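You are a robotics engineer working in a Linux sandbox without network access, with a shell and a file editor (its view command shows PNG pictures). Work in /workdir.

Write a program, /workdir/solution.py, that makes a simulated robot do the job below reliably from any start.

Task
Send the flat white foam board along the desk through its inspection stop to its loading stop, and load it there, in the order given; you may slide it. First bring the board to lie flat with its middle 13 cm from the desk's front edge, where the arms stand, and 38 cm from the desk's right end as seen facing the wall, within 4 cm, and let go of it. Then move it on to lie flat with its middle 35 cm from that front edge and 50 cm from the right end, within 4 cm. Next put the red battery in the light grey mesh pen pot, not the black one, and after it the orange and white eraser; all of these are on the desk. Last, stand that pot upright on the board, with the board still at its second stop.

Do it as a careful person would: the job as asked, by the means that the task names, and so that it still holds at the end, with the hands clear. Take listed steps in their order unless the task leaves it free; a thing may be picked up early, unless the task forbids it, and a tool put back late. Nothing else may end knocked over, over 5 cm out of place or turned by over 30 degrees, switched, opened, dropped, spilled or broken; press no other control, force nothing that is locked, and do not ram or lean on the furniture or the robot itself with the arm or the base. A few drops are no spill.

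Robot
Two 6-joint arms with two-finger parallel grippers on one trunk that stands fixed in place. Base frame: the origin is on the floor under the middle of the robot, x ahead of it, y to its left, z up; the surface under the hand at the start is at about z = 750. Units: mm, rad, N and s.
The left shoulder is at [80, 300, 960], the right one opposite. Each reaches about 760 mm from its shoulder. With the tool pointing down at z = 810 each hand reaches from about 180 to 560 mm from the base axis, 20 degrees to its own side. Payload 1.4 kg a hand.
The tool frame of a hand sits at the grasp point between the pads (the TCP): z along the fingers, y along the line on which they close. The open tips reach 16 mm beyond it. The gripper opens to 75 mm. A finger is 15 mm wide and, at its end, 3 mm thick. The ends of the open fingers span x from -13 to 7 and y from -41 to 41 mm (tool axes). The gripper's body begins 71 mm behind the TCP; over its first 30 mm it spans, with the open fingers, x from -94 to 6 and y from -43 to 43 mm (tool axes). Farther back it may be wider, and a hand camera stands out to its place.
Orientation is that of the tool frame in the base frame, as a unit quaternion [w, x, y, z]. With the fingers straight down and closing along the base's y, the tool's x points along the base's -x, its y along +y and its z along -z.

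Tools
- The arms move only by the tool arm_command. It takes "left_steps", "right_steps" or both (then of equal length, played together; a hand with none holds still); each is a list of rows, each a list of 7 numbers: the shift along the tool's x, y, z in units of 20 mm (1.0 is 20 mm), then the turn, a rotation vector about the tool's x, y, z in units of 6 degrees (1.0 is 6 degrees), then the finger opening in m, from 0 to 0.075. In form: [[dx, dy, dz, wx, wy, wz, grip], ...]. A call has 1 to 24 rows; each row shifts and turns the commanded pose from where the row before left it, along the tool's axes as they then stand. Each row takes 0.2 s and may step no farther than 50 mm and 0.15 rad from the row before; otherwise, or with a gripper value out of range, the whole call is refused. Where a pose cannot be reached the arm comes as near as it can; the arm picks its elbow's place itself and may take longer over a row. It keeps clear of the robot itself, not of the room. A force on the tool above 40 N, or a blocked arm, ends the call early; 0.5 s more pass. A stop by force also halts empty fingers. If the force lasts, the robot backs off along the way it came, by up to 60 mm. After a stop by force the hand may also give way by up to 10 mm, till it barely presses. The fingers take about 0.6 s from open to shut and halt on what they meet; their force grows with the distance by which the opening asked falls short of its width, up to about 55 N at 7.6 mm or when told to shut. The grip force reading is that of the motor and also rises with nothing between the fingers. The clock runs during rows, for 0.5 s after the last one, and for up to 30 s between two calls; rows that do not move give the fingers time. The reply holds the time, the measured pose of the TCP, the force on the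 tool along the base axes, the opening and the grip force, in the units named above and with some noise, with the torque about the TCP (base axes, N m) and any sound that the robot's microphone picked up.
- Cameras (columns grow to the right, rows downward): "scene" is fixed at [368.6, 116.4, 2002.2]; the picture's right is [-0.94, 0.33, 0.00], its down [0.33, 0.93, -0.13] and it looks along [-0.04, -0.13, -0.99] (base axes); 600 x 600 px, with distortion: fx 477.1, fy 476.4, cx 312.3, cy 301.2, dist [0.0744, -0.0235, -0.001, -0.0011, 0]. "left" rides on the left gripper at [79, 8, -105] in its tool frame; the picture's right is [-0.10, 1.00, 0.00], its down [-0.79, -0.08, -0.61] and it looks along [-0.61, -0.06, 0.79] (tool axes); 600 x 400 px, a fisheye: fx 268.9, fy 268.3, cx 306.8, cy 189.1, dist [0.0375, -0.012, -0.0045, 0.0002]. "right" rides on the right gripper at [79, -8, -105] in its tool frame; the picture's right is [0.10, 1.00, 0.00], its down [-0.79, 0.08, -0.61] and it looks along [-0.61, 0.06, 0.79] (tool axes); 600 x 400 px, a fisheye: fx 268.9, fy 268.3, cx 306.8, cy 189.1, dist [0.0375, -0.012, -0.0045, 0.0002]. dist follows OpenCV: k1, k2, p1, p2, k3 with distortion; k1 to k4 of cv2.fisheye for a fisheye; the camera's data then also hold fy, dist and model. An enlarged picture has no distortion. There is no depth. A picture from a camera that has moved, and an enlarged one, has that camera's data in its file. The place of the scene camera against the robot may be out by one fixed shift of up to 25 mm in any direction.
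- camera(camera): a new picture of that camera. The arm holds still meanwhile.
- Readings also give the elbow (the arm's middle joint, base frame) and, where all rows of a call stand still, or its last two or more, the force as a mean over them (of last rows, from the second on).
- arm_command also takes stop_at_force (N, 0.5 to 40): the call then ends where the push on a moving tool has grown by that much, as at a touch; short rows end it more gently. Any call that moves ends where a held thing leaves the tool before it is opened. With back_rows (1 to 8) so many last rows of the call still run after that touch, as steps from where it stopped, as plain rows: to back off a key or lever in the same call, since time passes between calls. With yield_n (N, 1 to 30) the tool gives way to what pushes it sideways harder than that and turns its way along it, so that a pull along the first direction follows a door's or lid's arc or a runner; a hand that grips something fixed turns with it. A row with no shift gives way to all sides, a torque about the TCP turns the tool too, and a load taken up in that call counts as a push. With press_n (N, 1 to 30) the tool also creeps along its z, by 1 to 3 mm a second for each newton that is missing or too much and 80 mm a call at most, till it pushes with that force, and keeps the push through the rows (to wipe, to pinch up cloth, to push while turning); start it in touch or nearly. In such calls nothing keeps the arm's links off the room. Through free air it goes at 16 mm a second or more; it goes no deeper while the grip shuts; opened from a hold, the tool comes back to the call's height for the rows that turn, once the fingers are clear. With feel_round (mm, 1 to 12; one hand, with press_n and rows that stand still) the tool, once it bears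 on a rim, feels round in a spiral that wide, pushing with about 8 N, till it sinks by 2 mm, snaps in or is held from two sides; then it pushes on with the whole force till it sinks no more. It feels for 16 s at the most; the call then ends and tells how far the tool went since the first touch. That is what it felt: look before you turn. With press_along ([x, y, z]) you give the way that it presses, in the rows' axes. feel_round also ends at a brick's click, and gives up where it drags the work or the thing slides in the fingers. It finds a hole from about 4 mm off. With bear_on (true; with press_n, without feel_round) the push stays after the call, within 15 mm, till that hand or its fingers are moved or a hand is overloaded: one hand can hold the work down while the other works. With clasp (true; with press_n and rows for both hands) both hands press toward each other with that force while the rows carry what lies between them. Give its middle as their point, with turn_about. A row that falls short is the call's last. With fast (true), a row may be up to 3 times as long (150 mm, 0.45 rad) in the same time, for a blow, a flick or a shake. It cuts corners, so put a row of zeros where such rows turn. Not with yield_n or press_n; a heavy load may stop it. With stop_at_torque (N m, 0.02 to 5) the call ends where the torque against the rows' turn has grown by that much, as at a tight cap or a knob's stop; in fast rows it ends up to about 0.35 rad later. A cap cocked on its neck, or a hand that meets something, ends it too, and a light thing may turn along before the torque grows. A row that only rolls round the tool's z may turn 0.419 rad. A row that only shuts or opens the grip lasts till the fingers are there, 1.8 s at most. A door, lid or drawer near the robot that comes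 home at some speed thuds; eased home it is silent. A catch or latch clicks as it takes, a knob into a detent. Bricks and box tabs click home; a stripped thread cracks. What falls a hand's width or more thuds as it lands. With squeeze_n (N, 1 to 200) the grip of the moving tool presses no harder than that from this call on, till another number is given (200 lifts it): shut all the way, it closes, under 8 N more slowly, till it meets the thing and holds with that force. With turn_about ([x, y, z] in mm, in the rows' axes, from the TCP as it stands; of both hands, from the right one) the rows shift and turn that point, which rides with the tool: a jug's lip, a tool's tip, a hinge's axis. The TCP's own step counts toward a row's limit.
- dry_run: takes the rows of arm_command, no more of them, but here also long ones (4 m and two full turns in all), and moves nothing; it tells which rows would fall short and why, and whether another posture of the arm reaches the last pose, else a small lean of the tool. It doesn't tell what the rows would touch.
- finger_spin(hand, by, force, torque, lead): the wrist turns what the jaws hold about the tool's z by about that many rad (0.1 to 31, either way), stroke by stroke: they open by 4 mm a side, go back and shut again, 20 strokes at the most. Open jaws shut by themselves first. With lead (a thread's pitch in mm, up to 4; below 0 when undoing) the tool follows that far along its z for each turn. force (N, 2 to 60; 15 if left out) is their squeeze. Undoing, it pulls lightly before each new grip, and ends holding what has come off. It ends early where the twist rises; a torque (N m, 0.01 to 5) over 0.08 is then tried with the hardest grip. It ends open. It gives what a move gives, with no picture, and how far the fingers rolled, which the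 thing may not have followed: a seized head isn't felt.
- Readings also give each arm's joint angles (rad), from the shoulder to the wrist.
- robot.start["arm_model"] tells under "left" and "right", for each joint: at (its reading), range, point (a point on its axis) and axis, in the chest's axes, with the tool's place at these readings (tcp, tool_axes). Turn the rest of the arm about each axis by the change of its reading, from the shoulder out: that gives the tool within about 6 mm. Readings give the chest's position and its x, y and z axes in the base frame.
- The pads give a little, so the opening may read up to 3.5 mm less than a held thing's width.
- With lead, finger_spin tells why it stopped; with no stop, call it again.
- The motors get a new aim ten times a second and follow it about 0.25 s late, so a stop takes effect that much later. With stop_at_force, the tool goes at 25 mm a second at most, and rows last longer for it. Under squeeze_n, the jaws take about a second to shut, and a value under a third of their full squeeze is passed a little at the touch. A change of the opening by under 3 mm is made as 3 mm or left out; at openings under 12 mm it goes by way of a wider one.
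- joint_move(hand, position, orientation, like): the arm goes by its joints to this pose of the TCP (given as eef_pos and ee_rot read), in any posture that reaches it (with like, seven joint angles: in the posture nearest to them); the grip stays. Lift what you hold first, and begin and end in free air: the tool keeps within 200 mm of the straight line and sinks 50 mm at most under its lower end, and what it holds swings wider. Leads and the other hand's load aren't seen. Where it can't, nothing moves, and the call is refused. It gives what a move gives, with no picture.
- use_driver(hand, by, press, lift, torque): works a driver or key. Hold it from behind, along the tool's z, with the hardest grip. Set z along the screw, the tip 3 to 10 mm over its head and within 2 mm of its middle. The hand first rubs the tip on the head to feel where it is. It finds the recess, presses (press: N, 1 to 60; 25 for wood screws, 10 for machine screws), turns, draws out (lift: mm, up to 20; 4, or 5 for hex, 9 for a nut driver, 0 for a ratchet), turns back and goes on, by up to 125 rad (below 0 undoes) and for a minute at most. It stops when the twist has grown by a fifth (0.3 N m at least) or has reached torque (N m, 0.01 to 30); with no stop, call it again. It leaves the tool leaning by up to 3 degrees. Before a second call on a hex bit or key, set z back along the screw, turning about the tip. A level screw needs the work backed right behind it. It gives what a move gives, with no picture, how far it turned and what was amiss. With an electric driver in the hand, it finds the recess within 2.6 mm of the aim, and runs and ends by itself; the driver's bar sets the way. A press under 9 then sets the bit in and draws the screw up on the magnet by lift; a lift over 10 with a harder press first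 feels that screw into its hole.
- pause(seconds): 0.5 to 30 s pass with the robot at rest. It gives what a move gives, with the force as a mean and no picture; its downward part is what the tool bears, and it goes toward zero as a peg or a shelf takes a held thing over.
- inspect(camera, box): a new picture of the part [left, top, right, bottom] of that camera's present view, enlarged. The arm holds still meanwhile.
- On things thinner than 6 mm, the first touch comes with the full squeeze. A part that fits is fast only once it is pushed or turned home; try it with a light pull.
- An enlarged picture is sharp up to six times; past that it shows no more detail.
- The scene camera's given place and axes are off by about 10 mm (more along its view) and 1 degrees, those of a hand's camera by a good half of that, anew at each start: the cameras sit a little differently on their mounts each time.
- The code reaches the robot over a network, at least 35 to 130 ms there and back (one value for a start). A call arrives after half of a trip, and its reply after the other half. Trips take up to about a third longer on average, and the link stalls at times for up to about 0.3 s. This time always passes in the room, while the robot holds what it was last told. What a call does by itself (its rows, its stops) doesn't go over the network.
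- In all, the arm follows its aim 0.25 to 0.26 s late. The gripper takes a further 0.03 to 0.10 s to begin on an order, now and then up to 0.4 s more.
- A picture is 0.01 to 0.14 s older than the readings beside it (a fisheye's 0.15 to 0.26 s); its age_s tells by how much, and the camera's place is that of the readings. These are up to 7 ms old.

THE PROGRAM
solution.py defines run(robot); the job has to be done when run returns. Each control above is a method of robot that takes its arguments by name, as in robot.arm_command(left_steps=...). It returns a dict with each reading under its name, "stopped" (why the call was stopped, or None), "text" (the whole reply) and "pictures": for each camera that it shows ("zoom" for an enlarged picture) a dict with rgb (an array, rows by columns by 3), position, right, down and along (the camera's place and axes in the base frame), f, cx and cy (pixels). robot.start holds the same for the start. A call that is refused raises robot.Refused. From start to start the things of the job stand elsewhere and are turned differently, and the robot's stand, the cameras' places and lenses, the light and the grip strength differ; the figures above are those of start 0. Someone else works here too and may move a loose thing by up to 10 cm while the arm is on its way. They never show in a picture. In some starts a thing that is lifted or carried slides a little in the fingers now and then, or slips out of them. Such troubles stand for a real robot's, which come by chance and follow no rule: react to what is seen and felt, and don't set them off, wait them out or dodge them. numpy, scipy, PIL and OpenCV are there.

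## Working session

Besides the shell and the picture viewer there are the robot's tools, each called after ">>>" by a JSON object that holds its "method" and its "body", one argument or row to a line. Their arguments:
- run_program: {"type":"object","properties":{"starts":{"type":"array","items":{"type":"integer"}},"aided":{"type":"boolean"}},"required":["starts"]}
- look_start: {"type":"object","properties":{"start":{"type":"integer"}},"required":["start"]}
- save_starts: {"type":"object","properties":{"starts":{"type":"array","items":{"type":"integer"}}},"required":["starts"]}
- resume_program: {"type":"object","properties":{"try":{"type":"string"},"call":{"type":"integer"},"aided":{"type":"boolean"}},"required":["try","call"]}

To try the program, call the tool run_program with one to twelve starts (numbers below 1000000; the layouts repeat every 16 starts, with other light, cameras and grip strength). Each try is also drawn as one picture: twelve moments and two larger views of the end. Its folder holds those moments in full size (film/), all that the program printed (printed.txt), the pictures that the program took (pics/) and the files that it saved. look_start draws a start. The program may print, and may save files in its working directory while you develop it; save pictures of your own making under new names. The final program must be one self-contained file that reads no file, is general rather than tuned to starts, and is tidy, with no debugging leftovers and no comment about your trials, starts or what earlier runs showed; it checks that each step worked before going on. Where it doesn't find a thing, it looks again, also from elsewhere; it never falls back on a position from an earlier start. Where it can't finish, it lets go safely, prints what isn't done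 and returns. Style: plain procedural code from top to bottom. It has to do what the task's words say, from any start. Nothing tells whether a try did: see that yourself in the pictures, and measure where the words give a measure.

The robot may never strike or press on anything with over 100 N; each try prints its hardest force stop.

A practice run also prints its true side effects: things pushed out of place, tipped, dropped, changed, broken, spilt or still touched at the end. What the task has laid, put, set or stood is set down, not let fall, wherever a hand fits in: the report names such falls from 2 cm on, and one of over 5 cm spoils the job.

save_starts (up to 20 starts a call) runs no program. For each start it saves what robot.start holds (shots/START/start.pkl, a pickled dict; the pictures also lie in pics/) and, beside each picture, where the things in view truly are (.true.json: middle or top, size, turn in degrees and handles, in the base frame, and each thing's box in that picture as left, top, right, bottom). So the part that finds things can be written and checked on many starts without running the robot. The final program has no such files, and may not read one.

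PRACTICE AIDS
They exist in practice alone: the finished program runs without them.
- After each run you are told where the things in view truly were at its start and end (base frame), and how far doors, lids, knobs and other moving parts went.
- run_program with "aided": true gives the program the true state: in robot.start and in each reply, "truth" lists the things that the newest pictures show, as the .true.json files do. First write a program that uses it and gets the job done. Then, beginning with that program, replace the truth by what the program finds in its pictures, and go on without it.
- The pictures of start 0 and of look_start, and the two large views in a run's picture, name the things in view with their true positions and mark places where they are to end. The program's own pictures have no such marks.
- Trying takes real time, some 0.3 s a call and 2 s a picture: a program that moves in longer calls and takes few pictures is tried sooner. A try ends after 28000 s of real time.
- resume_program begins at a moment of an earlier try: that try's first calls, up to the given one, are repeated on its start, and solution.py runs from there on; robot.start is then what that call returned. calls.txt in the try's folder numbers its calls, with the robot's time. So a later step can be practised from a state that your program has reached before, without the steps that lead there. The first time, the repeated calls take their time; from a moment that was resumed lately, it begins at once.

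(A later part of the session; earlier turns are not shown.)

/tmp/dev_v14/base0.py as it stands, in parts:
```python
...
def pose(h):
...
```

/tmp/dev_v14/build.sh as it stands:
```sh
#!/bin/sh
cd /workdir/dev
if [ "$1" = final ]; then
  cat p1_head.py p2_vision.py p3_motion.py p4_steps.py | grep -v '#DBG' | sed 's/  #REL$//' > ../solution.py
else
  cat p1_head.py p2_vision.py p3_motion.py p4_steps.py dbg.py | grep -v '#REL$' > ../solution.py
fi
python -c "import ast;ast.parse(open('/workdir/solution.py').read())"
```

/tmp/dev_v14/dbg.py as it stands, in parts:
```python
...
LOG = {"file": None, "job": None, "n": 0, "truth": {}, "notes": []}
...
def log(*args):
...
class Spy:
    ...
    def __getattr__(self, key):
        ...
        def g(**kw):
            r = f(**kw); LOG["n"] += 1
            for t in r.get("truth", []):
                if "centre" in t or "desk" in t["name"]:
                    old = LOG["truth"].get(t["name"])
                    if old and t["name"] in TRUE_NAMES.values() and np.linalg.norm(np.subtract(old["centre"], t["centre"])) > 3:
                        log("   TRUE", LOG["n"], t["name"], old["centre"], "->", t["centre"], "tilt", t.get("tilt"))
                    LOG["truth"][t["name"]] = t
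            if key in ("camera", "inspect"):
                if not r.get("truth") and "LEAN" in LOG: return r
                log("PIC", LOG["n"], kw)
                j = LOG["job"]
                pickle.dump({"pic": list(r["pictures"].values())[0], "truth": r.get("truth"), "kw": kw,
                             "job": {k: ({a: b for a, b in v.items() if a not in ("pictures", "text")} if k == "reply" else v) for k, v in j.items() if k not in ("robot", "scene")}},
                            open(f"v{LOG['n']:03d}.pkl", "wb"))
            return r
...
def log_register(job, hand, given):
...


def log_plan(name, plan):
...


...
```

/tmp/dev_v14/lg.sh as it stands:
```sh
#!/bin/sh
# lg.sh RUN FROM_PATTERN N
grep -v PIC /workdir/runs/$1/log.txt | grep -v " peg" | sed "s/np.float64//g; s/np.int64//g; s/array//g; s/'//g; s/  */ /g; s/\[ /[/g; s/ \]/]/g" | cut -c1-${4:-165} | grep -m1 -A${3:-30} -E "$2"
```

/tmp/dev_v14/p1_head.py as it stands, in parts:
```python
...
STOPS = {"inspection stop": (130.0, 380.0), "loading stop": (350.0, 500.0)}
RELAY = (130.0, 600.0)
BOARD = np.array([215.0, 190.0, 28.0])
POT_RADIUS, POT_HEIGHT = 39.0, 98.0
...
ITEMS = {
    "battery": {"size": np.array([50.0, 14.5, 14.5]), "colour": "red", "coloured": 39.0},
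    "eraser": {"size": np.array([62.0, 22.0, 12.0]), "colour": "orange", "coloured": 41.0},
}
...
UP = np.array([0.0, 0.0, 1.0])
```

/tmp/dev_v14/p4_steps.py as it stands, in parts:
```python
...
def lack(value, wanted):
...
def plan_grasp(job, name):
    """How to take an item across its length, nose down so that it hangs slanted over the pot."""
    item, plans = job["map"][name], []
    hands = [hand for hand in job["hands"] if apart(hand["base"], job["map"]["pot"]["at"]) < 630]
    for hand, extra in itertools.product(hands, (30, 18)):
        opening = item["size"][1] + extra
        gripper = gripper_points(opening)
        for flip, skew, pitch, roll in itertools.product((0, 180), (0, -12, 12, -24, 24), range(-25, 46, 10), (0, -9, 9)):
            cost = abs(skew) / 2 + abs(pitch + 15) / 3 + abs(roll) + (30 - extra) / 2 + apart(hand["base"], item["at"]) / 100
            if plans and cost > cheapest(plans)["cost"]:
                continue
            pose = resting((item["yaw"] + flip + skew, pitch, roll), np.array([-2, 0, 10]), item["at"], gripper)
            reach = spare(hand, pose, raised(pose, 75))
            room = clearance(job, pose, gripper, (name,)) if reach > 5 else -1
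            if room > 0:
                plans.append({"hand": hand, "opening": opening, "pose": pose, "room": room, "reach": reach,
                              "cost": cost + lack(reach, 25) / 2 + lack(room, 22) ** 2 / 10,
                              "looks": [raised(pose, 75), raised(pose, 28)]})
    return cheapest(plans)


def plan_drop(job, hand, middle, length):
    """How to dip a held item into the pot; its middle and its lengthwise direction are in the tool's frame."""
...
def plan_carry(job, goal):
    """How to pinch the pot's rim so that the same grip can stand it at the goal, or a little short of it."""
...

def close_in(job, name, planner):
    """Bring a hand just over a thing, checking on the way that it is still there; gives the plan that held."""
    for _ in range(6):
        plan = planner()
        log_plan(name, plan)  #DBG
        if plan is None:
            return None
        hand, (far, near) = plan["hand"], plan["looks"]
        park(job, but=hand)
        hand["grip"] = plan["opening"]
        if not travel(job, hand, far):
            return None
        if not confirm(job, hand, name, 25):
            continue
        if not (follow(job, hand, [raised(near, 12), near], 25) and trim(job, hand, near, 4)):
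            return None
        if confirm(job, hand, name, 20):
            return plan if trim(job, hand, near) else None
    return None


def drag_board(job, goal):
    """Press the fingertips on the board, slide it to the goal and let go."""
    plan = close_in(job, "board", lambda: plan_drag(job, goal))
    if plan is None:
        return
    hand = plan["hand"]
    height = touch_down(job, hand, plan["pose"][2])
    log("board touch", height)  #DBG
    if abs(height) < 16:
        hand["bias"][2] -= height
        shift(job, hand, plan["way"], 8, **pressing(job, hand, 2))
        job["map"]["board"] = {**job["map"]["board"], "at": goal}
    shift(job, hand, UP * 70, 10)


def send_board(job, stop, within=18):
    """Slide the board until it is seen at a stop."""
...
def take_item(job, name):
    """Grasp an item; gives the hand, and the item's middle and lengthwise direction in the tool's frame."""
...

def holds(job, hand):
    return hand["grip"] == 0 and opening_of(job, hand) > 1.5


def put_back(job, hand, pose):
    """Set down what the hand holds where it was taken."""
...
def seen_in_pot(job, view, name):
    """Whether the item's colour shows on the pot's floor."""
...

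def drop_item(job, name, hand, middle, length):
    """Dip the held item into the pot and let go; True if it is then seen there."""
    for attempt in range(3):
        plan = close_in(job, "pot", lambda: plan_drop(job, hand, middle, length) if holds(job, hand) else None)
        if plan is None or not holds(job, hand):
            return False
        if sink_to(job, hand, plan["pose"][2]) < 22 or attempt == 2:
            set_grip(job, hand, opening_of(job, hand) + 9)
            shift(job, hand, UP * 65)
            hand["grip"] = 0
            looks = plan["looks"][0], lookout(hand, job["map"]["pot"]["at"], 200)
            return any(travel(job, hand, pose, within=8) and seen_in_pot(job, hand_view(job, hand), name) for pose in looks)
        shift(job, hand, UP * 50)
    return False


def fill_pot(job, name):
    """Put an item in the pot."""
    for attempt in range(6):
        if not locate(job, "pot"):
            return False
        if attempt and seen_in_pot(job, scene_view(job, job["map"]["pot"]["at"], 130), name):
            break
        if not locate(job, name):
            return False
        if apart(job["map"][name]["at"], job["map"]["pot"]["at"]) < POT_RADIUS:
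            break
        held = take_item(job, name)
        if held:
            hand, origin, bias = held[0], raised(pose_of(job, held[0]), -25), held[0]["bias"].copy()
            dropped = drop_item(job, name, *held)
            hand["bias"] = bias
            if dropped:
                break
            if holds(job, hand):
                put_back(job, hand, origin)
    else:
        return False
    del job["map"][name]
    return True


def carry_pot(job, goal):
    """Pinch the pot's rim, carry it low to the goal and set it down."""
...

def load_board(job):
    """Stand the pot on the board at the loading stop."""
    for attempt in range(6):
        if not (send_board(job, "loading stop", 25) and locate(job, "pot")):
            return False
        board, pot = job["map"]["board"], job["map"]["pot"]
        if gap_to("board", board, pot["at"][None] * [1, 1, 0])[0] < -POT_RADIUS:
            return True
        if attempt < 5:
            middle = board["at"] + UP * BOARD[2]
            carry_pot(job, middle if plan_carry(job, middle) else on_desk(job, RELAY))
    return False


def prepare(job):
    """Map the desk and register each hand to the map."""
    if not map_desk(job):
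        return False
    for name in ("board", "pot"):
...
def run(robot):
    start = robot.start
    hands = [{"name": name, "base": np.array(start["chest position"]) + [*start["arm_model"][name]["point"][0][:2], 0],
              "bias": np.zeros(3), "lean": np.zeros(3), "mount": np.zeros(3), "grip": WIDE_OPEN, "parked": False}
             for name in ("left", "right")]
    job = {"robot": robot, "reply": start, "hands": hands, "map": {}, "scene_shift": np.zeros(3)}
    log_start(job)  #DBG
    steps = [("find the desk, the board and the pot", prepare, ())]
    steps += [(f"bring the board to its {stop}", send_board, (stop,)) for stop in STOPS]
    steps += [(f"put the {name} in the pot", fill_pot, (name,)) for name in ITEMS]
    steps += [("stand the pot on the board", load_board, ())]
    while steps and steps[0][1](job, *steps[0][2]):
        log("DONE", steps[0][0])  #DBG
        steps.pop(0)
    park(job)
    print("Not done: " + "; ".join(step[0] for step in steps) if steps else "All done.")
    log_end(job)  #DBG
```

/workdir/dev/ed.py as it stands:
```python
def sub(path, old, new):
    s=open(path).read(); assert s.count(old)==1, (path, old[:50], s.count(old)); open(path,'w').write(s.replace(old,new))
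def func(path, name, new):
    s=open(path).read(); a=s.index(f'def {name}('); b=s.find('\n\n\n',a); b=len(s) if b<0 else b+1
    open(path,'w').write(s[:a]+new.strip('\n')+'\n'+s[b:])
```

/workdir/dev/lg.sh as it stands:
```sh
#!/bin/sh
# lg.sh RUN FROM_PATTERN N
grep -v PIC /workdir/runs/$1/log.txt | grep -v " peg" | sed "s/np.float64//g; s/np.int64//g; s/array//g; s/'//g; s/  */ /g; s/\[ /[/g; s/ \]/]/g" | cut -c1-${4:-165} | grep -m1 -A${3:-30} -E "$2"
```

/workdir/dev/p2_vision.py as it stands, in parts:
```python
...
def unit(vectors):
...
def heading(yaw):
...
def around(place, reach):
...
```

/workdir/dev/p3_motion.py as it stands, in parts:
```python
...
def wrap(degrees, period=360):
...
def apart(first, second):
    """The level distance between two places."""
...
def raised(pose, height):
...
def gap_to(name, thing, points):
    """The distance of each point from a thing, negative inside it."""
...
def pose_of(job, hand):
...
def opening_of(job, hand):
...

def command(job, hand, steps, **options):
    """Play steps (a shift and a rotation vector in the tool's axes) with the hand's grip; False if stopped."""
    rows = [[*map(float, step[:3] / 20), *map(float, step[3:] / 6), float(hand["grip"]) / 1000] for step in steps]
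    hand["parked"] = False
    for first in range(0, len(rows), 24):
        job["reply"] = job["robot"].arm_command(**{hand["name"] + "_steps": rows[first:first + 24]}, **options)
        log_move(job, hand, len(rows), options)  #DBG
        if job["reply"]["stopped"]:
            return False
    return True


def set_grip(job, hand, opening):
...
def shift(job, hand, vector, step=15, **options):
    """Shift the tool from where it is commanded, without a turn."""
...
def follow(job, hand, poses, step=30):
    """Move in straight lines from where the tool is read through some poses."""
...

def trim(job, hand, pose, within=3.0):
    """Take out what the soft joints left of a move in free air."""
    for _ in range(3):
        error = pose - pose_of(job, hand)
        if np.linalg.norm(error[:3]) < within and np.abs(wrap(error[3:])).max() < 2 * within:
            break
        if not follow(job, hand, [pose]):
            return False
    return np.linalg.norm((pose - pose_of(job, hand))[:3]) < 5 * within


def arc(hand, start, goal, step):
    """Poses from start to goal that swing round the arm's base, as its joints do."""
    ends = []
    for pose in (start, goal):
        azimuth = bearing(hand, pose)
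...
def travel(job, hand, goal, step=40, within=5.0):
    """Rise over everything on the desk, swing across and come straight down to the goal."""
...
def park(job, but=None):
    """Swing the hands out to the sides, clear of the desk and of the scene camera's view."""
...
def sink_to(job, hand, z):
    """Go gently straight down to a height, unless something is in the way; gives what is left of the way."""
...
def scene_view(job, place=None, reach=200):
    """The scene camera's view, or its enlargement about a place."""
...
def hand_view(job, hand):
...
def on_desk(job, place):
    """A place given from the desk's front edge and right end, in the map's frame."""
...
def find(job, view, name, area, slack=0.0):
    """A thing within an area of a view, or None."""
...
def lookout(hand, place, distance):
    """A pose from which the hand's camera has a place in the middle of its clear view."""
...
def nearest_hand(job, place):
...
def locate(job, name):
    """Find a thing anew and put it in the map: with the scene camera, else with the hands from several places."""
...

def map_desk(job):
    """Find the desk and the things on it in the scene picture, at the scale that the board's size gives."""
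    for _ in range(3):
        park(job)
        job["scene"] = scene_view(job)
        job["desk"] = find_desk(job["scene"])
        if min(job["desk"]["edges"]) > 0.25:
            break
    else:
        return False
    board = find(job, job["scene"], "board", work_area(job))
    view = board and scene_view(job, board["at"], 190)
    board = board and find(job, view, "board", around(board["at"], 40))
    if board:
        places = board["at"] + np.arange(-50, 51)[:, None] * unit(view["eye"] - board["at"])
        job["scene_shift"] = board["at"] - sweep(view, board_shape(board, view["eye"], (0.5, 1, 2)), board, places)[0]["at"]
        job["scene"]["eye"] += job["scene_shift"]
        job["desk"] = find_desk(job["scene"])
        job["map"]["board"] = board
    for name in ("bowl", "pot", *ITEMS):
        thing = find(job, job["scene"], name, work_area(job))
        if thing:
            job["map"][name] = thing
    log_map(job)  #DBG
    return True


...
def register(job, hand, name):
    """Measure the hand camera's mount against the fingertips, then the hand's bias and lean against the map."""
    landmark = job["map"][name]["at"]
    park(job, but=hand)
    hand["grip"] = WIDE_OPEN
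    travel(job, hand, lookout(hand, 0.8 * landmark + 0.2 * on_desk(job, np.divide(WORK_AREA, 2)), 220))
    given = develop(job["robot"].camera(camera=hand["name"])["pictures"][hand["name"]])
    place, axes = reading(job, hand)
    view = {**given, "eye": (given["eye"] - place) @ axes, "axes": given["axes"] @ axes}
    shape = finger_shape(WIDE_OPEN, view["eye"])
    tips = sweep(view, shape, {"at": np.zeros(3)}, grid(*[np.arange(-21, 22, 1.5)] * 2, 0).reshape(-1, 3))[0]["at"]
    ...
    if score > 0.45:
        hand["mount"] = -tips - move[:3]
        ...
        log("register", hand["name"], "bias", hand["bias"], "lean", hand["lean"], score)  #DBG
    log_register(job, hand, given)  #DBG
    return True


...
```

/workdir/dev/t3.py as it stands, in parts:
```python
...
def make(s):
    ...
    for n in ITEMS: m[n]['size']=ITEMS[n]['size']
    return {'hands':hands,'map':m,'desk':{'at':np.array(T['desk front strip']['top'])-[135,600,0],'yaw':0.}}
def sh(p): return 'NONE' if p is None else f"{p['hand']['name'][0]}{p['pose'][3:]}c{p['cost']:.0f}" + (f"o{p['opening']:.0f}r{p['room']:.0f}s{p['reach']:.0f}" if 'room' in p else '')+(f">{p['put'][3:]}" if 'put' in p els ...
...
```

```bash
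cd /workdir/dev; python - <<'EOF'
from ed import *
func('p3_motion.py','trim','''
def trim(job, hand, pose, within=3.0):
    """Take out what the soft joints left of a move in free air; back off if something holds the tool up."""
    for _ in range(3):
        error = pose - pose_of(job, hand)
        if np.linalg.norm(error[:3]) < within and np.abs(wrap(error[3:])).max() < 2 * within:
            break
        if not follow(job, hand, [pose]):
            return False
        if error[2] < -9 and pose[2] - pose_of(job, hand)[2] < 0.65 * error[2]:
            log("blocked", error, pose - pose_of(job, hand))  #DBG
            shift(job, hand, UP * (30 - 2 * error[2]))
            return False
    return np.linalg.norm((pose - pose_of(job, hand))[:3]) < 5 * within
''')
func('p3_motion.py','confirm','''
def offset_of(name, seen, known, eye):
    """How far a thing is seen from its place in the map, in the likeliest way along the line of sight."""
    if name == "pot":
        return seen["rim"] - known["at"] - UP * POT_HEIGHT
    offset, sight = seen["at"] - known["at"], unit(seen["at"] - eye)
    if name in ITEMS:
        offset -= (heading(seen["yaw"]) - heading(known["yaw"])) * (known["size"][0] - ITEMS[name]["coloured"]) / 2
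    weights = sight * [1, 1, 2.5]
    return offset - sight * (offset @ weights) / (sight @ weights)


def confirm(job, hand, name, reach):
    """Look at a thing from the hand. A small offset corrects the hand's bias; otherwise the thing is found anew."""
    known, view = job["map"][name], hand_view(job, hand)
    seen = find(job, view, name, around(known["at"], 45), 1.5) or find(job, view, name, around(known["at"], 170), 1.5)
    log("confirm", name, "offset", seen and offset_of(name, seen, known, view["eye"]), "off", seen and apart(seen["at"], known["at"]))  #DBG
    if seen and apart(seen["at"], known["at"]) < reach:
        if name in ITEMS and (abs(wrap(seen["yaw"] - known["yaw"], 180)) > 12 or (seen["size"] != known["size"]).any()):
            log("NOTE turned", seen["yaw"], known["yaw"], seen["size"])  #DBG
            job["map"][name] = {**seen, "at": known["at"]}
            return False
        hand["bias"] -= offset_of(name, seen, known, view["eye"])
        return True
    if not holds(job, hand):
        locate(job, name)
    elif seen:
        job["map"][name] = seen
    return False
''')
sub('p3_motion.py','''def command(job''','''def holds(job, hand):
    return hand["grip"] == 0 and opening_of(job, hand) > 1.5


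def command(job''')
sub('p4_steps.py','''def holds(job, hand):
    return hand["grip"] == 0 and opening_of(job, hand) > 1.5


''','')
sub('p3_motion.py','''    log_register(job, hand, given)  #DBG
''','''    hand["registered"] = hand["bias"].copy()
''')
sub('p3_motion.py','''def map_desk(job):''','''def survey(job):
    """Bring the map up to date from one scene picture."""
    park(job)
    view = scene_view(job)
    for name, known in job["map"].items():
        thing = find(job, view, name, around(known["at"], 130))
        if thing and apart(thing["at"], known["at"]) > 12:
            job["map"][name] = thing


def map_desk(job):''')
func('p4_steps.py','close_in','''
def close_in(job, name, planner):
    """Bring a hand just over a thing, checking on the way that it is still there; gives the plan that held."""
    for attempt in range(6):
        plan = planner()
        log_plan(name, plan)  #DBG
        if plan is None:
            return None
        hand, (far, near) = plan["hand"], plan["looks"]
        park(job, but=hand)
        hand["grip"], hand["bias"] = plan["opening"], hand["registered"].copy()
        if not travel(job, hand, far):
            return None
        if not confirm(job, hand, name, 30 + 4 * attempt):
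            continue
        if not (follow(job, hand, [raised(near, 12), near], 25) and trim(job, hand, near, 4)):
            job["margin"] += 6
            return None
        if confirm(job, hand, name, 22 + 4 * attempt):
            return plan if trim(job, hand, near) else None
    return None
''')
sub('p4_steps.py','''        hand["bias"][2] -= height
''','')
sub('p4_steps.py','''lack(room, 22) ** 2 / 10''','''lack(room, 22 + job["margin"]) ** 2 / 10''')
sub('p4_steps.py','''"scene_shift": np.zeros(3)}''','''"scene_shift": np.zeros(3), "margin": 0}''')
sub('t3.py',"'map':m,","'map':m,'margin':0,")
func('p4_steps.py','drop_item','''
def drop_item(job, name, hand, middle, length):
    """Dip the held item into the pot and let go; gives the plan if it was let go there."""
    for attempt in range(3):
        plan = close_in(job, "pot", lambda: plan_drop(job, hand, middle, length) if holds(job, hand) else None)
        if plan is None or not holds(job, hand):
            return None
        if sink_to(job, hand, plan["pose"][2]) < 22 or attempt == 2:
            set_grip(job, hand, opening_of(job, hand) + 9)
            shift(job, hand, UP * 65)
            return plan
        shift(job, hand, UP * 50)
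    return None
''')
sub('p4_steps.py','def drop_item(job, name, hand','def drop_item(job, hand')
func('p4_steps.py','fill_pot','''
def look_into_pot(job, name, hand, poses):
    """Whether a hand sees the item in the pot from one of these poses."""
    hand["grip"] = 0
    return any(travel(job, hand, pose, within=8) and seen_in_pot(job, hand_view(job, hand), name) for pose in poses)


def fill_pot(job, name):
    """Put an item in the pot."""
    plan = None
    for attempt in range(7):
        survey(job)
        if not locate(job, "pot"):
            return False
        pot = job["map"]["pot"]["at"]
        if attempt and seen_in_pot(job, scene_view(job, pot, 130), name):
            break
        if not locate(job, name):
            hand = nearest_hand(job, pot)
            park(job, but=hand)
            if plan or look_into_pot(job, name, hand, [lookout(hand, pot, 200)]):
                break
            return False
        if apart(job["map"][name]["at"], pot) < POT_RADIUS:
            break
        held = take_item(job, name)
        if held:
            hand, origin, bias = held[0], raised(pose_of(job, held[0]), -25), held[0]["bias"]
            plan = drop_item(job, *held)
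            if plan and look_into_pot(job, name, hand, [plan["looks"][0], lookout(hand, job["map"]["pot"]["at"], 200)]):
                break
            if holds(job, hand):
                hand["bias"] = bias
                put_back(job, hand, origin)
    else:
        return False
    job["map"].pop(name, None)
    return True
''')
func('p4_steps.py','load_board','''
def load_board(job):
    """Stand the pot on the board; if the board has left its stop, unload it and slide it back first."""
    for attempt in range(7):
        if not (locate(job, "board") and locate(job, "pot")):
            return False
        board, pot = job["map"]["board"], job["map"]["pot"]
        at_stop = apart(board["at"], on_desk(job, STOPS["loading stop"])) < 28
        gap = gap_to("board", board, pot["at"][None] * [1, 1, 0])[0]
        log("board off", apart(board["at"], on_desk(job, STOPS["loading stop"])), "gap", gap)  #DBG
        if at_stop and gap < -POT_RADIUS:
            return True
        middle = board["at"] + UP * BOARD[2]
        if attempt == 6 or not (at_stop or gap < 0 or send_board(job, "loading stop")):
            return False
        if at_stop or gap < 0:
            carry_pot(job, middle if at_stop and plan_carry(job, middle) else on_desk(job, RELAY))
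''')
s=open('dbg.py').read()
s=s.replace('''                    LOG["truth"][t["name"]] = t
            if key''','''                        d = np.subtract(t["centre"], old["centre"]); j = LOG["job"]
                        held = any(h["grip"] == 0 and r[h["name"] + "_opening"] > 1.5 for h in j["hands"])
                        if np.hypot(d[0], d[1]) > 15 and "press_n" not in kw and not held and abs(d[2]) < 8 and LOG["n"] - LOG.get("pressed", 0) > 1:
                            log("MOVED", t["name"], old["centre"], t["centre"])
                        if d[2] < -25 and t["centre"][2] < 800 and any(h["grip"] == 0 and r[h["name"] + "_opening"] < 1.5 and not h["parked"] for h in j["hands"]):
                            log("MOVED SLIP", t["name"], old["centre"], t["centre"])
                    LOG["truth"][t["name"]] = t
            if "press_n" in kw: LOG["pressed"] = LOG["n"]
            if key''')
open('dbg.py','w').write(s)
EOF
./build.sh
```

```text
(no output)
```

>>> {"method": "run_program", "body": {
  "starts": [14,8,9,10,11,12,15],
  "aided": true
}}

```text
start 14: the program ran to its end; ended at 298 s after 174 calls; force stops 0; side effects: none; picture: runs/015_start14/film.png
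truly, at the start (base frame, mm): foam lid middle [371.0, -469.0, 764.0], turned -68.0 degrees; desk front strip top [415.0, -25.0, 750.0], turned -90.0 degrees; wide desk top top [720.0, -70.0, 750.0], turned -90.0 degrees; aa battery middle [498.0, 192.0, 757.0], turned -20.0 degrees; pen pot top [514.0, 103.0, 754.0], turned -35.0 degrees; eraser middle [387.0, 69.0, 756.0], turned -42.0 degrees; pen pot middle [514.0, 103.0, 799.0], turned -35.0 degrees; water bowl middle [710.0, 240.0, 812.0], turned -90.0 degrees; sponge middle [650.0, -480.0, 766.0]; upholstery brush middle [717.0, -455.0, 770.0], turned -90.0 degrees; white dry wipe middle [690.0, 564.0, 752.0], its own corners [[585.0, 639.0, 751.0], [587.0, 639.0, 752.0], [786.0, 649.0, 751.0], [782.0, 650.0, 751.0]], 52% lying open
truly, at the end (base frame, mm): foam lid middle [639.0, -136.0, 764.0], turned -68.0 degrees; desk front strip top [415.0, -25.0, 750.0], turned -90.0 degrees; wide desk top top [720.0, -70.0, 750.0], turned -90.0 degrees; aa battery middle [656.0, -125.0, 789.0], turned -55.0 degrees; pen pot top [642.0, -133.0, 782.0], turned -62.0 degrees; eraser middle [639.0, -134.0, 797.0], turned 40.0 degrees; pen pot middle [642.0, -133.0, 827.0], turned -62.0 degrees
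truly, parts that move: peg leg turns from 0 (shut) to 11 (open) degrees: -0 at the start, -0 to -0 on the way, -0 at the end; peg leg turns from 0 (shut) to 11 (open) degrees: -0 at the start, -0 to -0 on the way, -0 at the end; peg leg turns from 0 (shut) to 11 (open) degrees: -0 at the start, -0 to -0 on the way, -0 at the end; peg leg turns from 0 (shut) to 11 (open) degrees: -0 at the start, -0 to -0 on the way, -0 at the end; peg leg turns from 0 (shut) to 11 (open) degrees: -0 at the start, -0 to -0 on the way, -0 at the end
All done.
t 297.0 calls 174

start 8: the program ran to its end; ended at 466 s after 279 calls; force stops 0; side effects: none; picture: runs/015_start8/film.png
truly, at the start (base frame, mm): foam lid middle [417.0, -363.0, 764.0], turned -164.0 degrees; desk front strip top [415.0, 25.0, 750.0], turned -90.0 degrees; wide desk top top [720.0, -20.0, 750.0], turned -90.0 degrees; aa battery middle [523.0, 445.0, 757.0], turned -78.0 degrees; pen pot top [517.0, 148.0, 754.0], turned -167.0 degrees; eraser middle [395.0, 231.0, 756.0], turned 169.0 degrees; pen pot middle [517.0, 148.0, 799.0], turned -167.0 degrees; sponge middle [650.0, -430.0, 766.0]; water bowl middle [710.0, 290.0, 812.0], turned -90.0 degrees; upholstery brush middle [717.0, -405.0, 770.0], turned -90.0 degrees; white dry wipe middle [690.0, 614.0, 752.0], its own corners [[585.0, 689.0, 751.0], [587.0, 689.0, 752.0], [786.0, 699.0, 751.0], [782.0, 700.0, 751.0]], 52% lying open
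truly, at the end (base frame, mm): foam lid middle [408.0, -212.0, 764.0], turned -164.0 degrees; desk front strip top [415.0, 25.0, 750.0], turned -90.0 degrees; wide desk top top [720.0, -20.0, 750.0], turned -90.0 degrees; aa battery middle [523.0, 445.0, 757.0], turned -78.0 degrees; pen pot top [517.0, 148.0, 754.0], turned -167.0 degrees; eraser middle [395.0, 231.0, 756.0], turned 169.0 degrees; pen pot middle [517.0, 148.0, 799.0], turned -167.0 degrees
Not done: bring the board to its loading stop; put the battery in the pot; put the eraser in the pot; stand the pot on the board
t 465.8 calls 279

start 9: the program ran to its end; ended at 230 s after 132 calls; force stops 0; side effects: none; picture: runs/015_start9/film.png
truly, at the start (base frame, mm): foam lid middle [413.0, -430.0, 764.0], turned -110.0 degrees; desk front strip top [365.0, -25.0, 750.0], turned -90.0 degrees; wide desk top top [670.0, -70.0, 750.0], turned -90.0 degrees; aa battery middle [307.0, 333.0, 757.0], turned -79.0 degrees; pen pot top [411.0, 162.0, 754.0], turned -80.0 degrees; eraser middle [309.0, 202.0, 756.0], turned -70.0 degrees; pen pot middle [411.0, 162.0, 799.0], turned -80.0 degrees; water bowl middle [660.0, 240.0, 812.0], turned -90.0 degrees; sponge middle [600.0, -480.0, 766.0]; upholstery brush middle [667.0, -455.0, 770.0], turned -90.0 degrees; white dry wipe middle [640.0, 564.0, 752.0], its own corners [[535.0, 639.0, 751.0], [537.0, 639.0, 752.0], [736.0, 649.0, 751.0], [732.0, 650.0, 751.0]], 52% lying open
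truly, at the end (base frame, mm): foam lid middle [582.0, -137.0, 764.0], turned -109.0 degrees; desk front strip top [365.0, -25.0, 750.0], turned -90.0 degrees; wide desk top top [670.0, -70.0, 750.0], turned -90.0 degrees; aa battery middle [591.0, -121.0, 789.0], turned 135.0 degrees; pen pot top [578.0, -134.0, 782.0], turned -116.0 degrees; eraser middle [572.0, -138.0, 793.0], turned 127.0 degrees; pen pot middle [578.0, -134.0, 827.0], turned -116.0 degrees
truly, parts that move: peg leg turns from 0 (shut) to 11 (open) degrees: -0 at the start, -0 to -0 on the way, -0 at the end; peg leg turns from 0 (shut) to 11 (open) degrees: -0 at the start, -0 to -0 on the way, -0 at the end; peg leg turns from 0 (shut) to 11 (open) degrees: -0 at the start, -0 to -0 on the way, -0 at the end; peg leg turns from 0 (shut) to 11 (open) degrees: -0 at the start, -0 to -0 on the way, -0 at the end; peg leg turns from 0 (shut) to 11 (open) degrees: -0 at the start, -0 to -0 on the way, -0 at the end
All done.
t 229.4 calls 132

start 10: the program ran to its end; ended at 222 s after 133 calls; force stops 0; side effects: none; picture: runs/015_start10/film.png
truly, at the start (base frame, mm): foam lid middle [465.0, -318.0, 764.0], turned 179.0 degrees; desk front strip top [415.0, 25.0, 750.0], turned -90.0 degrees; wide desk top top [720.0, -20.0, 750.0], turned -90.0 degrees; aa battery middle [358.0, 255.0, 757.0], turned 24.0 degrees; pen pot top [509.0, 170.0, 754.0], turned 66.0 degrees; eraser middle [394.0, 112.0, 756.0], turned -98.0 degrees; pen pot middle [509.0, 170.0, 799.0], turned 66.0 degrees; sponge middle [650.0, -430.0, 766.0]; water bowl middle [710.0, 290.0, 812.0], turned -90.0 degrees; upholstery brush middle [717.0, -405.0, 770.0], turned -90.0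 degrees; white dry wipe middle [690.0, 614.0, 752.0], its own corners [[585.0, 689.0, 751.0], [587.0, 689.0, 752.0], [786.0, 699.0, 751.0], [782.0, 700.0, 751.0]], 52% lying open
truly, at the end (base frame, mm): foam lid middle [635.0, -77.0, 764.0], turned 179.0 degrees; desk front strip top [415.0, 25.0, 750.0], turned -90.0 degrees; wide desk top top [720.0, -20.0, 750.0], turned -90.0 degrees; aa battery middle [642.0, -94.0, 807.0], turned 159.0 degrees; pen pot top [632.0, -72.0, 782.0], turned 59.0 degrees; eraser middle [631.0, -77.0, 793.0], turned 9.0 degrees; pen pot middle [632.0, -72.0, 827.0], turned 59.0 degrees
truly, parts that move: peg leg turns from 0 (shut) to 11 (open) degrees: -0 at the start, -0 to -0 on the way, -0 at the end; peg leg turns from 0 (shut) to 11 (open) degrees: -0 at the start, -0 to -0 on the way, -0 at the end; peg leg turns from 0 (shut) to 11 (open) degrees: -0 at the start, -0 to -0 on the way, -0 at the end; peg leg turns from 0 (shut) to 11 (open) degrees: -0 at the start, -0 to -0 on the way, -0 at the end; peg leg turns from 0 (shut) to 11 (open) degrees: -0 at the start, -0 to -0 on the way, -0 at the end
All done.
t 221.5 calls 133

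start 11: the program ran to its end; ended at 232 s after 130 calls; force stops 0; side effects: none; picture: runs/015_start11/film.png
truly, at the start (base frame, mm): foam lid middle [312.0, -250.0, 764.0], turned -84.0 degrees; desk front strip top [365.0, 75.0, 750.0], turned -90.0 degrees; wide desk top top [670.0, 30.0, 750.0], turned -90.0 degrees; aa battery middle [449.0, 384.0, 757.0], turned -165.0 degrees; pen pot top [316.0, 142.0, 754.0], turned -118.0 degrees; eraser middle [498.0, 285.0, 756.0], turned 84.0 degrees; pen pot middle [316.0, 142.0, 799.0], turned -118.0 degrees; sponge middle [600.0, -380.0, 766.0]; water bowl middle [660.0, 340.0, 812.0], turned -90.0 degrees; upholstery brush middle [667.0, -355.0, 770.0], turned -90.0 degrees
truly, at the end (base frame, mm): foam lid middle [581.0, -24.0, 764.0], turned -84.0 degrees; desk front strip top [365.0, 75.0, 750.0], turned -90.0 degrees; wide desk top top [670.0, 30.0, 750.0], turned -90.0 degrees; aa battery middle [583.0, -33.0, 789.0], turned 144.0 degrees; pen pot top [594.0, -17.0, 782.0], turned -142.0 degrees; eraser middle [593.0, -17.0, 797.0], turned 95.0 degrees; pen pot middle [594.0, -17.0, 827.0], turned -142.0 degrees
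truly, parts that move: peg leg turns from 0 (shut) to 11 (open) degrees: -0 at the start, -0 to -0 on the way, -0 at the end; peg leg turns from 0 (shut) to 11 (open) degrees: -0 at the start, -0 to -0 on the way, -0 at the end; peg leg turns from 0 (shut) to 11 (open) degrees: -0 at the start, -0 to -0 on the way, -0 at the end; peg leg turns from 0 (shut) to 11 (open) degrees: -0 at the start, -0 to -0 on the way, -0 at the end
All done.
t 231.1 calls 130

start 12: the program ran to its end; ended at 209 s after 117 calls; force stops 0; side effects: none; picture: runs/015_start12/film.png
truly, at the start (base frame, mm): foam lid middle [345.0, -359.0, 764.0], turned -17.0 degrees; desk front strip top [365.0, 75.0, 750.0], turned -90.0 degrees; wide desk top top [670.0, 30.0, 750.0], turned -90.0 degrees; aa battery middle [270.0, 341.0, 757.0], turned 162.0 degrees; pen pot top [455.0, 176.0, 754.0], turned -67.0 degrees; eraser middle [355.0, 296.0, 756.0], turned -46.0 degrees; pen pot middle [455.0, 176.0, 799.0], turned -67.0 degrees; sponge middle [600.0, -380.0, 766.0]; water bowl middle [660.0, 340.0, 812.0], turned -90.0 degrees; upholstery brush middle [667.0, -355.0, 770.0], turned -90.0 degrees
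truly, at the end (base frame, mm): foam lid middle [580.0, -28.0, 764.0], turned -17.0 degrees; desk front strip top [365.0, 75.0, 750.0], turned -90.0 degrees; wide desk top top [670.0, 30.0, 750.0], turned -90.0 degrees; aa battery middle [575.0, -45.0, 789.0], turned 150.0 degrees; pen pot top [584.0, -28.0, 782.0], turned -80.0 degrees; eraser middle [588.0, -25.0, 793.0], turned -43.0 degrees; pen pot middle [584.0, -28.0, 827.0], turned -80.0 degrees
truly, parts that move: peg leg turns from 0 (shut) to 11 (open) degrees: -0 at the start, -0 to -0 on the way, -0 at the end; peg leg turns from 0 (shut) to 11 (open) degrees: -0 at the start, -0 to -0 on the way, -0 at the end; peg leg turns from 0 (shut) to 11 (open) degrees: -0 at the start, -0 to -0 on the way, -0 at the end; peg leg turns from 0 (shut) to 11 (open) degrees: -0 at the start, -0 to -0 on the way, -0 at the end; peg leg turns from 0 (shut) to 11 (open) degrees: -0 at the start, -0 to -0 on the way, -0 at the end
All done.
t 208.7 calls 117

start 15: the program ran to its end; ended at 227 s after 129 calls; force stops 0; side effects: none; picture: runs/015_start15/film.png
truly, at the start (base frame, mm): foam lid middle [445.0, -416.0, 764.0], turned -93.0 degrees; desk front strip top [365.0, -25.0, 750.0], turned -90.0 degrees; wide desk top top [670.0, -70.0, 750.0], turned -90.0 degrees; aa battery middle [465.0, 175.0, 757.0], turned 113.0 degrees; pen pot top [396.0, 32.0, 754.0], turned -26.0 degrees; eraser middle [265.0, 273.0, 756.0], turned -176.0 degrees; pen pot middle [396.0, 32.0, 799.0], turned -26.0 degrees; water bowl middle [660.0, 240.0, 812.0], turned -90.0 degrees; sponge middle [600.0, -480.0, 766.0]; upholstery brush middle [667.0, -455.0, 770.0], turned -90.0 degrees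; white dry wipe middle [640.0, 564.0, 752.0], its own corners [[535.0, 639.0, 751.0], [537.0, 639.0, 752.0], [736.0, 649.0, 751.0], [732.0, 650.0, 751.0]], 52% lying open
truly, at the end (base frame, mm): foam lid middle [580.0, -133.0, 764.0], turned -93.0 degrees; desk front strip top [365.0, -25.0, 750.0], turned -90.0 degrees; wide desk top top [670.0, -70.0, 750.0], turned -90.0 degrees; aa battery middle [567.0, -141.0, 789.0], turned 128.0 degrees; pen pot top [578.0, -131.0, 782.0], turned -52.0 degrees; eraser middle [583.0, -129.0, 788.0], turned 126.0 degrees; pen pot middle [578.0, -131.0, 827.0], turned -52.0 degrees
truly, parts that move: peg leg turns from 0 (shut) to 11 (open) degrees: -0 at the start, -0 to -0 on the way, -0 at the end; peg leg turns from 0 (shut) to 11 (open) degrees: -0 at the start, -0 to -0 on the way, -0 at the end; peg leg turns from 0 (shut) to 11 (open) degrees: -0 at the start, -0 to -0 on the way, -0 at the end; peg leg turns from 0 (shut) to 11 (open) degrees: -0 at the start, -0 to -0 on the way, -0 at the end; peg leg turns from 0 (shut) to 11 (open) degrees: -0 at the start, -0 to -0 on the way, -0 at the end
All done.
t 226.3 calls 129
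```

```bash
cd /workdir/dev; ./sm.sh 015_start8 | cut -c1-1500; ./lg.sh 015_start8 "board off loading" 16 170;  ./sm.sh 015_start14; grep -E "MOVED|blocked|NOTE" ../runs/015*/log.txt | cut -c1-150
```

```text
 26 DONE find the desk|board off inspection stop 165|plan board right,0,[422,-352,795,17,18,0]|c [-2 -5 -0] off 6|c [3 -1 0] off 3|board touch 6|board off inspection stop 18|plan board right,0,[413,-205,795,17,18,0]|c [-0 3 0] off 3|c [4 0 1] off 5|board touch 5|board off inspection stop 13|DONE bring the board|board off loading stop 256|plan board right,0,[409,-201,794,22,32,0]|c [-0 3 0] off 3|c [25 7 14] off 47|plan board right,0,[409,-201,794,22,32,0]|c [-2 2 0] off 3|c [26 7 15] off 49|plan board right,0,[409,-201,794,22,32,0]|c [-2 0 -0] off 2|c [26 8 16] off 53|plan board right,0,[409,-201,794,22,32,0]|c [-1 2 0] off 3|c [25 7 15] off 47|plan board right,0,[409,-201,794,22,32,0]|c [-2 4 0] off 4|c [26 5 15] off 49|plan board right,0,[409,-201,794,22,32,0]|c [-3 2 -0] off 4|c [27 6 16] off 51|board off loading stop 256|plan board right,0,[409,-201,794,22,32,0]|c [-1 3 0] off 3|c [25 6 15] off 48|plan board right,0,[409,-201,794,22,32,0]|c [-1 3 0] off 3|c [25 6 15] off 49|plan board right,0,[409,-201,794,22,32,0]|c [-1 2 0] off 2|c [26 7 15] off 49|plan board right,0,[409,-201,794,22,32,0]|c [-2 3 0] off 4|c [26 5 15] off 49|plan board right,0,[409,-201,794,22,32,0]|c [-1 3 0] off 4|c [27 5 16] off 52|plan board right,0,[409,-201,794,22,32,0]|c [-1 3 0] off 3|c [24 7 15] off 48|board off loading stop 256|plan board right,0,[409,-201,794,22,32,0]|c [-0 3 0] off 3|c [25 7 15] off 47|plan board right,0,[409,-201,794,22,32,0]|c [-1 2 0] off 2|c [25 7 15] off 48|plan board r
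 78.6 board off loading stop 256.83
 78.6 plan board {hand: right, opening: (0), pose: ([409.5, -201.7, 794.7, 22.2, 32. , 0.]), way: ([219.2, 133.9, 0.]), cost: (3.2)}
 83.5 mv 41 r 18 [435.6 -195.5 945. 15. -4.4 0.6] F [1.8 0.5 0.1] o 0.00 
 84.2 mv 42 r 1 [433.5 -193.9 940.1 15.6 -5. 0.4] F [2.5 0.2 2.8] o 0.00 
 84.2 find board [416.6 -195.5 750.] 15.75 score 0.61 err [1.7 6.9] true [408.0, -212.0, 764.0] y-164.0 t0
 84.2 confirm board offset [-0.7 3. 0.1] off 3.05
 86.3 mv 44 r 6 [411.3 -200.9 830.7 23.4 32.3 -0.7] F [0.4 -0.7 4.1] o 0.00 
 86.3 find board [461.7 -181. 750.] 105.70 score 0.49 err [46.8 21.3] true [408.0, -212.0, 764.0] y-164.0 t0
 86.3 confirm board offset [25.6 7.8 14.9] off 47.70
 91.0 mv 46 r 20 [110.9 -595.5 949.7 -79.4 10. -0.6] F [-0.4 0.8 -0.8] o 0.00 
 91.0 find board [417.3 -198.5 750.] 16.43 score 0.73 err [2.3 3.9] true [408.0, -212.0, 764.0] y-164.0 t0
 91.0 plan board {hand: right, opening: (0), pose: ([409.4, -201.7, 794.7, 22.2, 32. , 0.]), way: ([219.2, 133.9, 0.]), cost: (3.2)}
 95.7 mv 48 r 18 [434.5 -197.5 940.2 15.1 -4.5 0.] F [-8.3 -2.5 -3.1] o 0.00 
 95.7 find board [415.1 -195.6 750.] 16.39 score 0.61 err [0.2 6.8] true [408.0, -212.0, 764.0] y-164.0 t0
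 95.7 confirm board offset [-2.2 2.9 0.] off 3.64
 97.7 mv 50 r 6 [413.1 -200.4 833.7 22.6 32.5 -0.1] F [-0.1 1.1 3.2] o 0.00 
 98.4 mv 51 r 1 [405.8 -202.2 826.5 22.5 31.3 0.] F [-4. 0.7 1.2] o 0.00 
 29 DONE find the desk|board off inspection stop 228|plan board right,0,[383,-481,794,-29,10,0]|c [1 -2 0] off 2|c [3 -2 1] off 5|board touch -0|board off inspection stop 12|DONE bring the board|board off loading stop 252|plan board right,0,[423,-272,794,14,32,0]|c [-4 3 -0] off 5|c [4 -0 1] off 5|board touch 1|board off loading stop 13|DONE bring the board|plan battery left,44,[518,186,768,339,45,-9]|c [5 -0 2] off 8|c [3 0 3] off 10|item touch 0 width 13 xy [4 0]|plan pot left,0,[541,93,837,-23,16,0]|c [-0 0 3] off 0|c [0 1 2] off 1|sink 3|in pot battery [331,13]|DONE put the battery|plan eraser right,52,[412,59,767,317,-15,0]|c [-5 2 -0] off 6|c [0 2 -0] off 2|item touch 10 width 21 xy [-1 -2]|plan pot right,0,[532,88,835,39,40,0]|c [141 145 9] off 202|plan pot None|in pot eraser [461,18]|plan eraser right,52,[405,58,767,318,-15,0]|c [-7 5 -0] off 8|c [2 -1 0] off 2|item touch 10 width 21 xy [-3 0]|plan pot right,0,[531,87,835,39,40,0]|c [-8 4 14] off 9|c [-5 0 2] off 5|sink 0|in pot eraser [143,1105]|DONE put the eraser|board off 13 gap 165|plan pot right,46,[559,64,834,39,42,0]|c [-11 3 15] off 11|c [-0 -2 2] off 2|sink 4|pot touch -0|board off 13 gap -89|DONE stand the pot
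../runs/015_start15/log.txt: 140.1 MOVED eraser [265.0, 273.0, 756.0] [317.0, 264.0, 756.0]
```

```bash
cd /workdir/dev; grep -B5 "offset \[141" ../runs/015_start14/log.txt | cut -c1-200; grep -A12 "plan pot None" ../runs/015_start14/log.txt | cut -c1-140; grep -B3 -m3 "confirm pot offset \[ *-8\|confirm pot offset \[-11" ../runs/015_start14/log.txt | cut -c1-170
```

```text
 173.3    TRUE 98 eraser [468.0, 57.0, 907.0] -> [475.0, 57.0, 898.0] tilt 54
 174.1   mv 98 r 1 [484.3  47.8 921.7  39.3  40.1  -0. ] F [-8.5 -7.  -2. ] o 21.10  
 174.1 PIC 99 {'camera': 'right'}
 174.1  find pot [538.3 110.2 750. ] 0.00 score 0.26 [538.3 110.2 842.5] [0.1 0.2 0. ] err [ 0.6 22.7] true [513.0, 103.0, 799.0] y-35.0 t0
 174.1  find pot [680.9 239.3 750. ] 0.00 score 0.41 [680.9 239.3 857.1] [-1.  -1.8  0. ] err [140.6 154.5] true [513.0, 103.0, 799.0] y-35.0 t0
 174.1 confirm pot offset [141.7 145.1   9.1] off 202.80
 174.1 plan pot None
 174.1    TRUE 100 eraser [476.0, 58.0, 899.0] -> [414.0, 69.0, 903.0] tilt 56
 179.1   mv 100 r 28 [427.4  64.1 921.3 -33.7  40.8   2.9] F [-3.4 -7.  -2.6] o 21.10  
 179.1    TRUE 101 eraser [414.0, 69.0, 903.0] -> [410.0, 78.0, 898.0] tilt 29
 180.5   mv 101 r 28 [431.5  68.9 921.6 -34.2  14.2   4.1] F [2.8 3.2 0.3] o 21.10  
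 180.5    TRUE 102 eraser [410.0, 78.0, 898.0] -> [375.0, 61.0, 887.0] tilt 3
 182.2   mv 102 r 5 [402.9  46.9 910.  -43.4 -14.5  -4.4] F [4.9 5.4 0.3] o 21.10  
 182.2    TRUE 103 eraser [375.0, 61.0, 887.0] -> [382.0, 71.0, 903.0] tilt 1
 183.1   mv 103 r 1 [410.1  56.2 926.7 -42.8 -15.   -0.6] F [5.  5.3 0.9] o 21.10  
 183.1    TRUE 104 eraser [382.0, 71.0, 903.0] -> [376.0, 67.0, 896.0] tilt 2
 183.9   mv 104 r 1 [402.7  53.5 918.8 -43.7 -15.5  -3.1] F [-3.7 -3.2 -1.6] o 21.10  
 183.9    TRUE 105 eraser [376.0, 67.0, 896.0] -> [367.0, 59.0, 774.0] tilt 3
 185.7   mv 105 r 6 [393.8  47.9 795.6 -43.5 -15.6  -3.8] F [-0.4  0.7  1.4] o 21.10  
 234.1   mv 135 r 1 [480.1  47.6 921.7  39.8  40.   -0.2] F [-7.5 -5.8 -1.1] o 21.10  
 234.1 PIC 136 {'camera': 'right'}
 234.1  find pot [530.3  98.6 750. ] 0.00 score 0.66 [530.3  98.6 862.1] [0.6 0.8 0. ] err [-7.2 10.8] true [513.0, 103.0, 799.0] y-35.0 t0
 234.1 confirm pot offset [-8.9  4.3 14.1] off 9.92
--
 264.6   mv 154 r 1 [480.   48.5 919.1  39.2  42.6   0.2] F [-0.8  0.   1. ] o 45.60  
 264.6 PIC 155 {'camera': 'right'}
 264.6  find pot [526.3  98.3 750. ] 0.00 score 0.80 [526.3  98.3 863. ] [0.  0.9 0. ] err [-10.2   9.5] true [512.0, 104.0, 799.0] y-35.0 t0
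 264.6 confirm pot offset [-11.5   3.5  15. ] off 11.99
```

```bash
cd /workdir/dev; python pics.py 2 600 015_start14:99,136 015_start8:43,45
```

```text
(no output)
```

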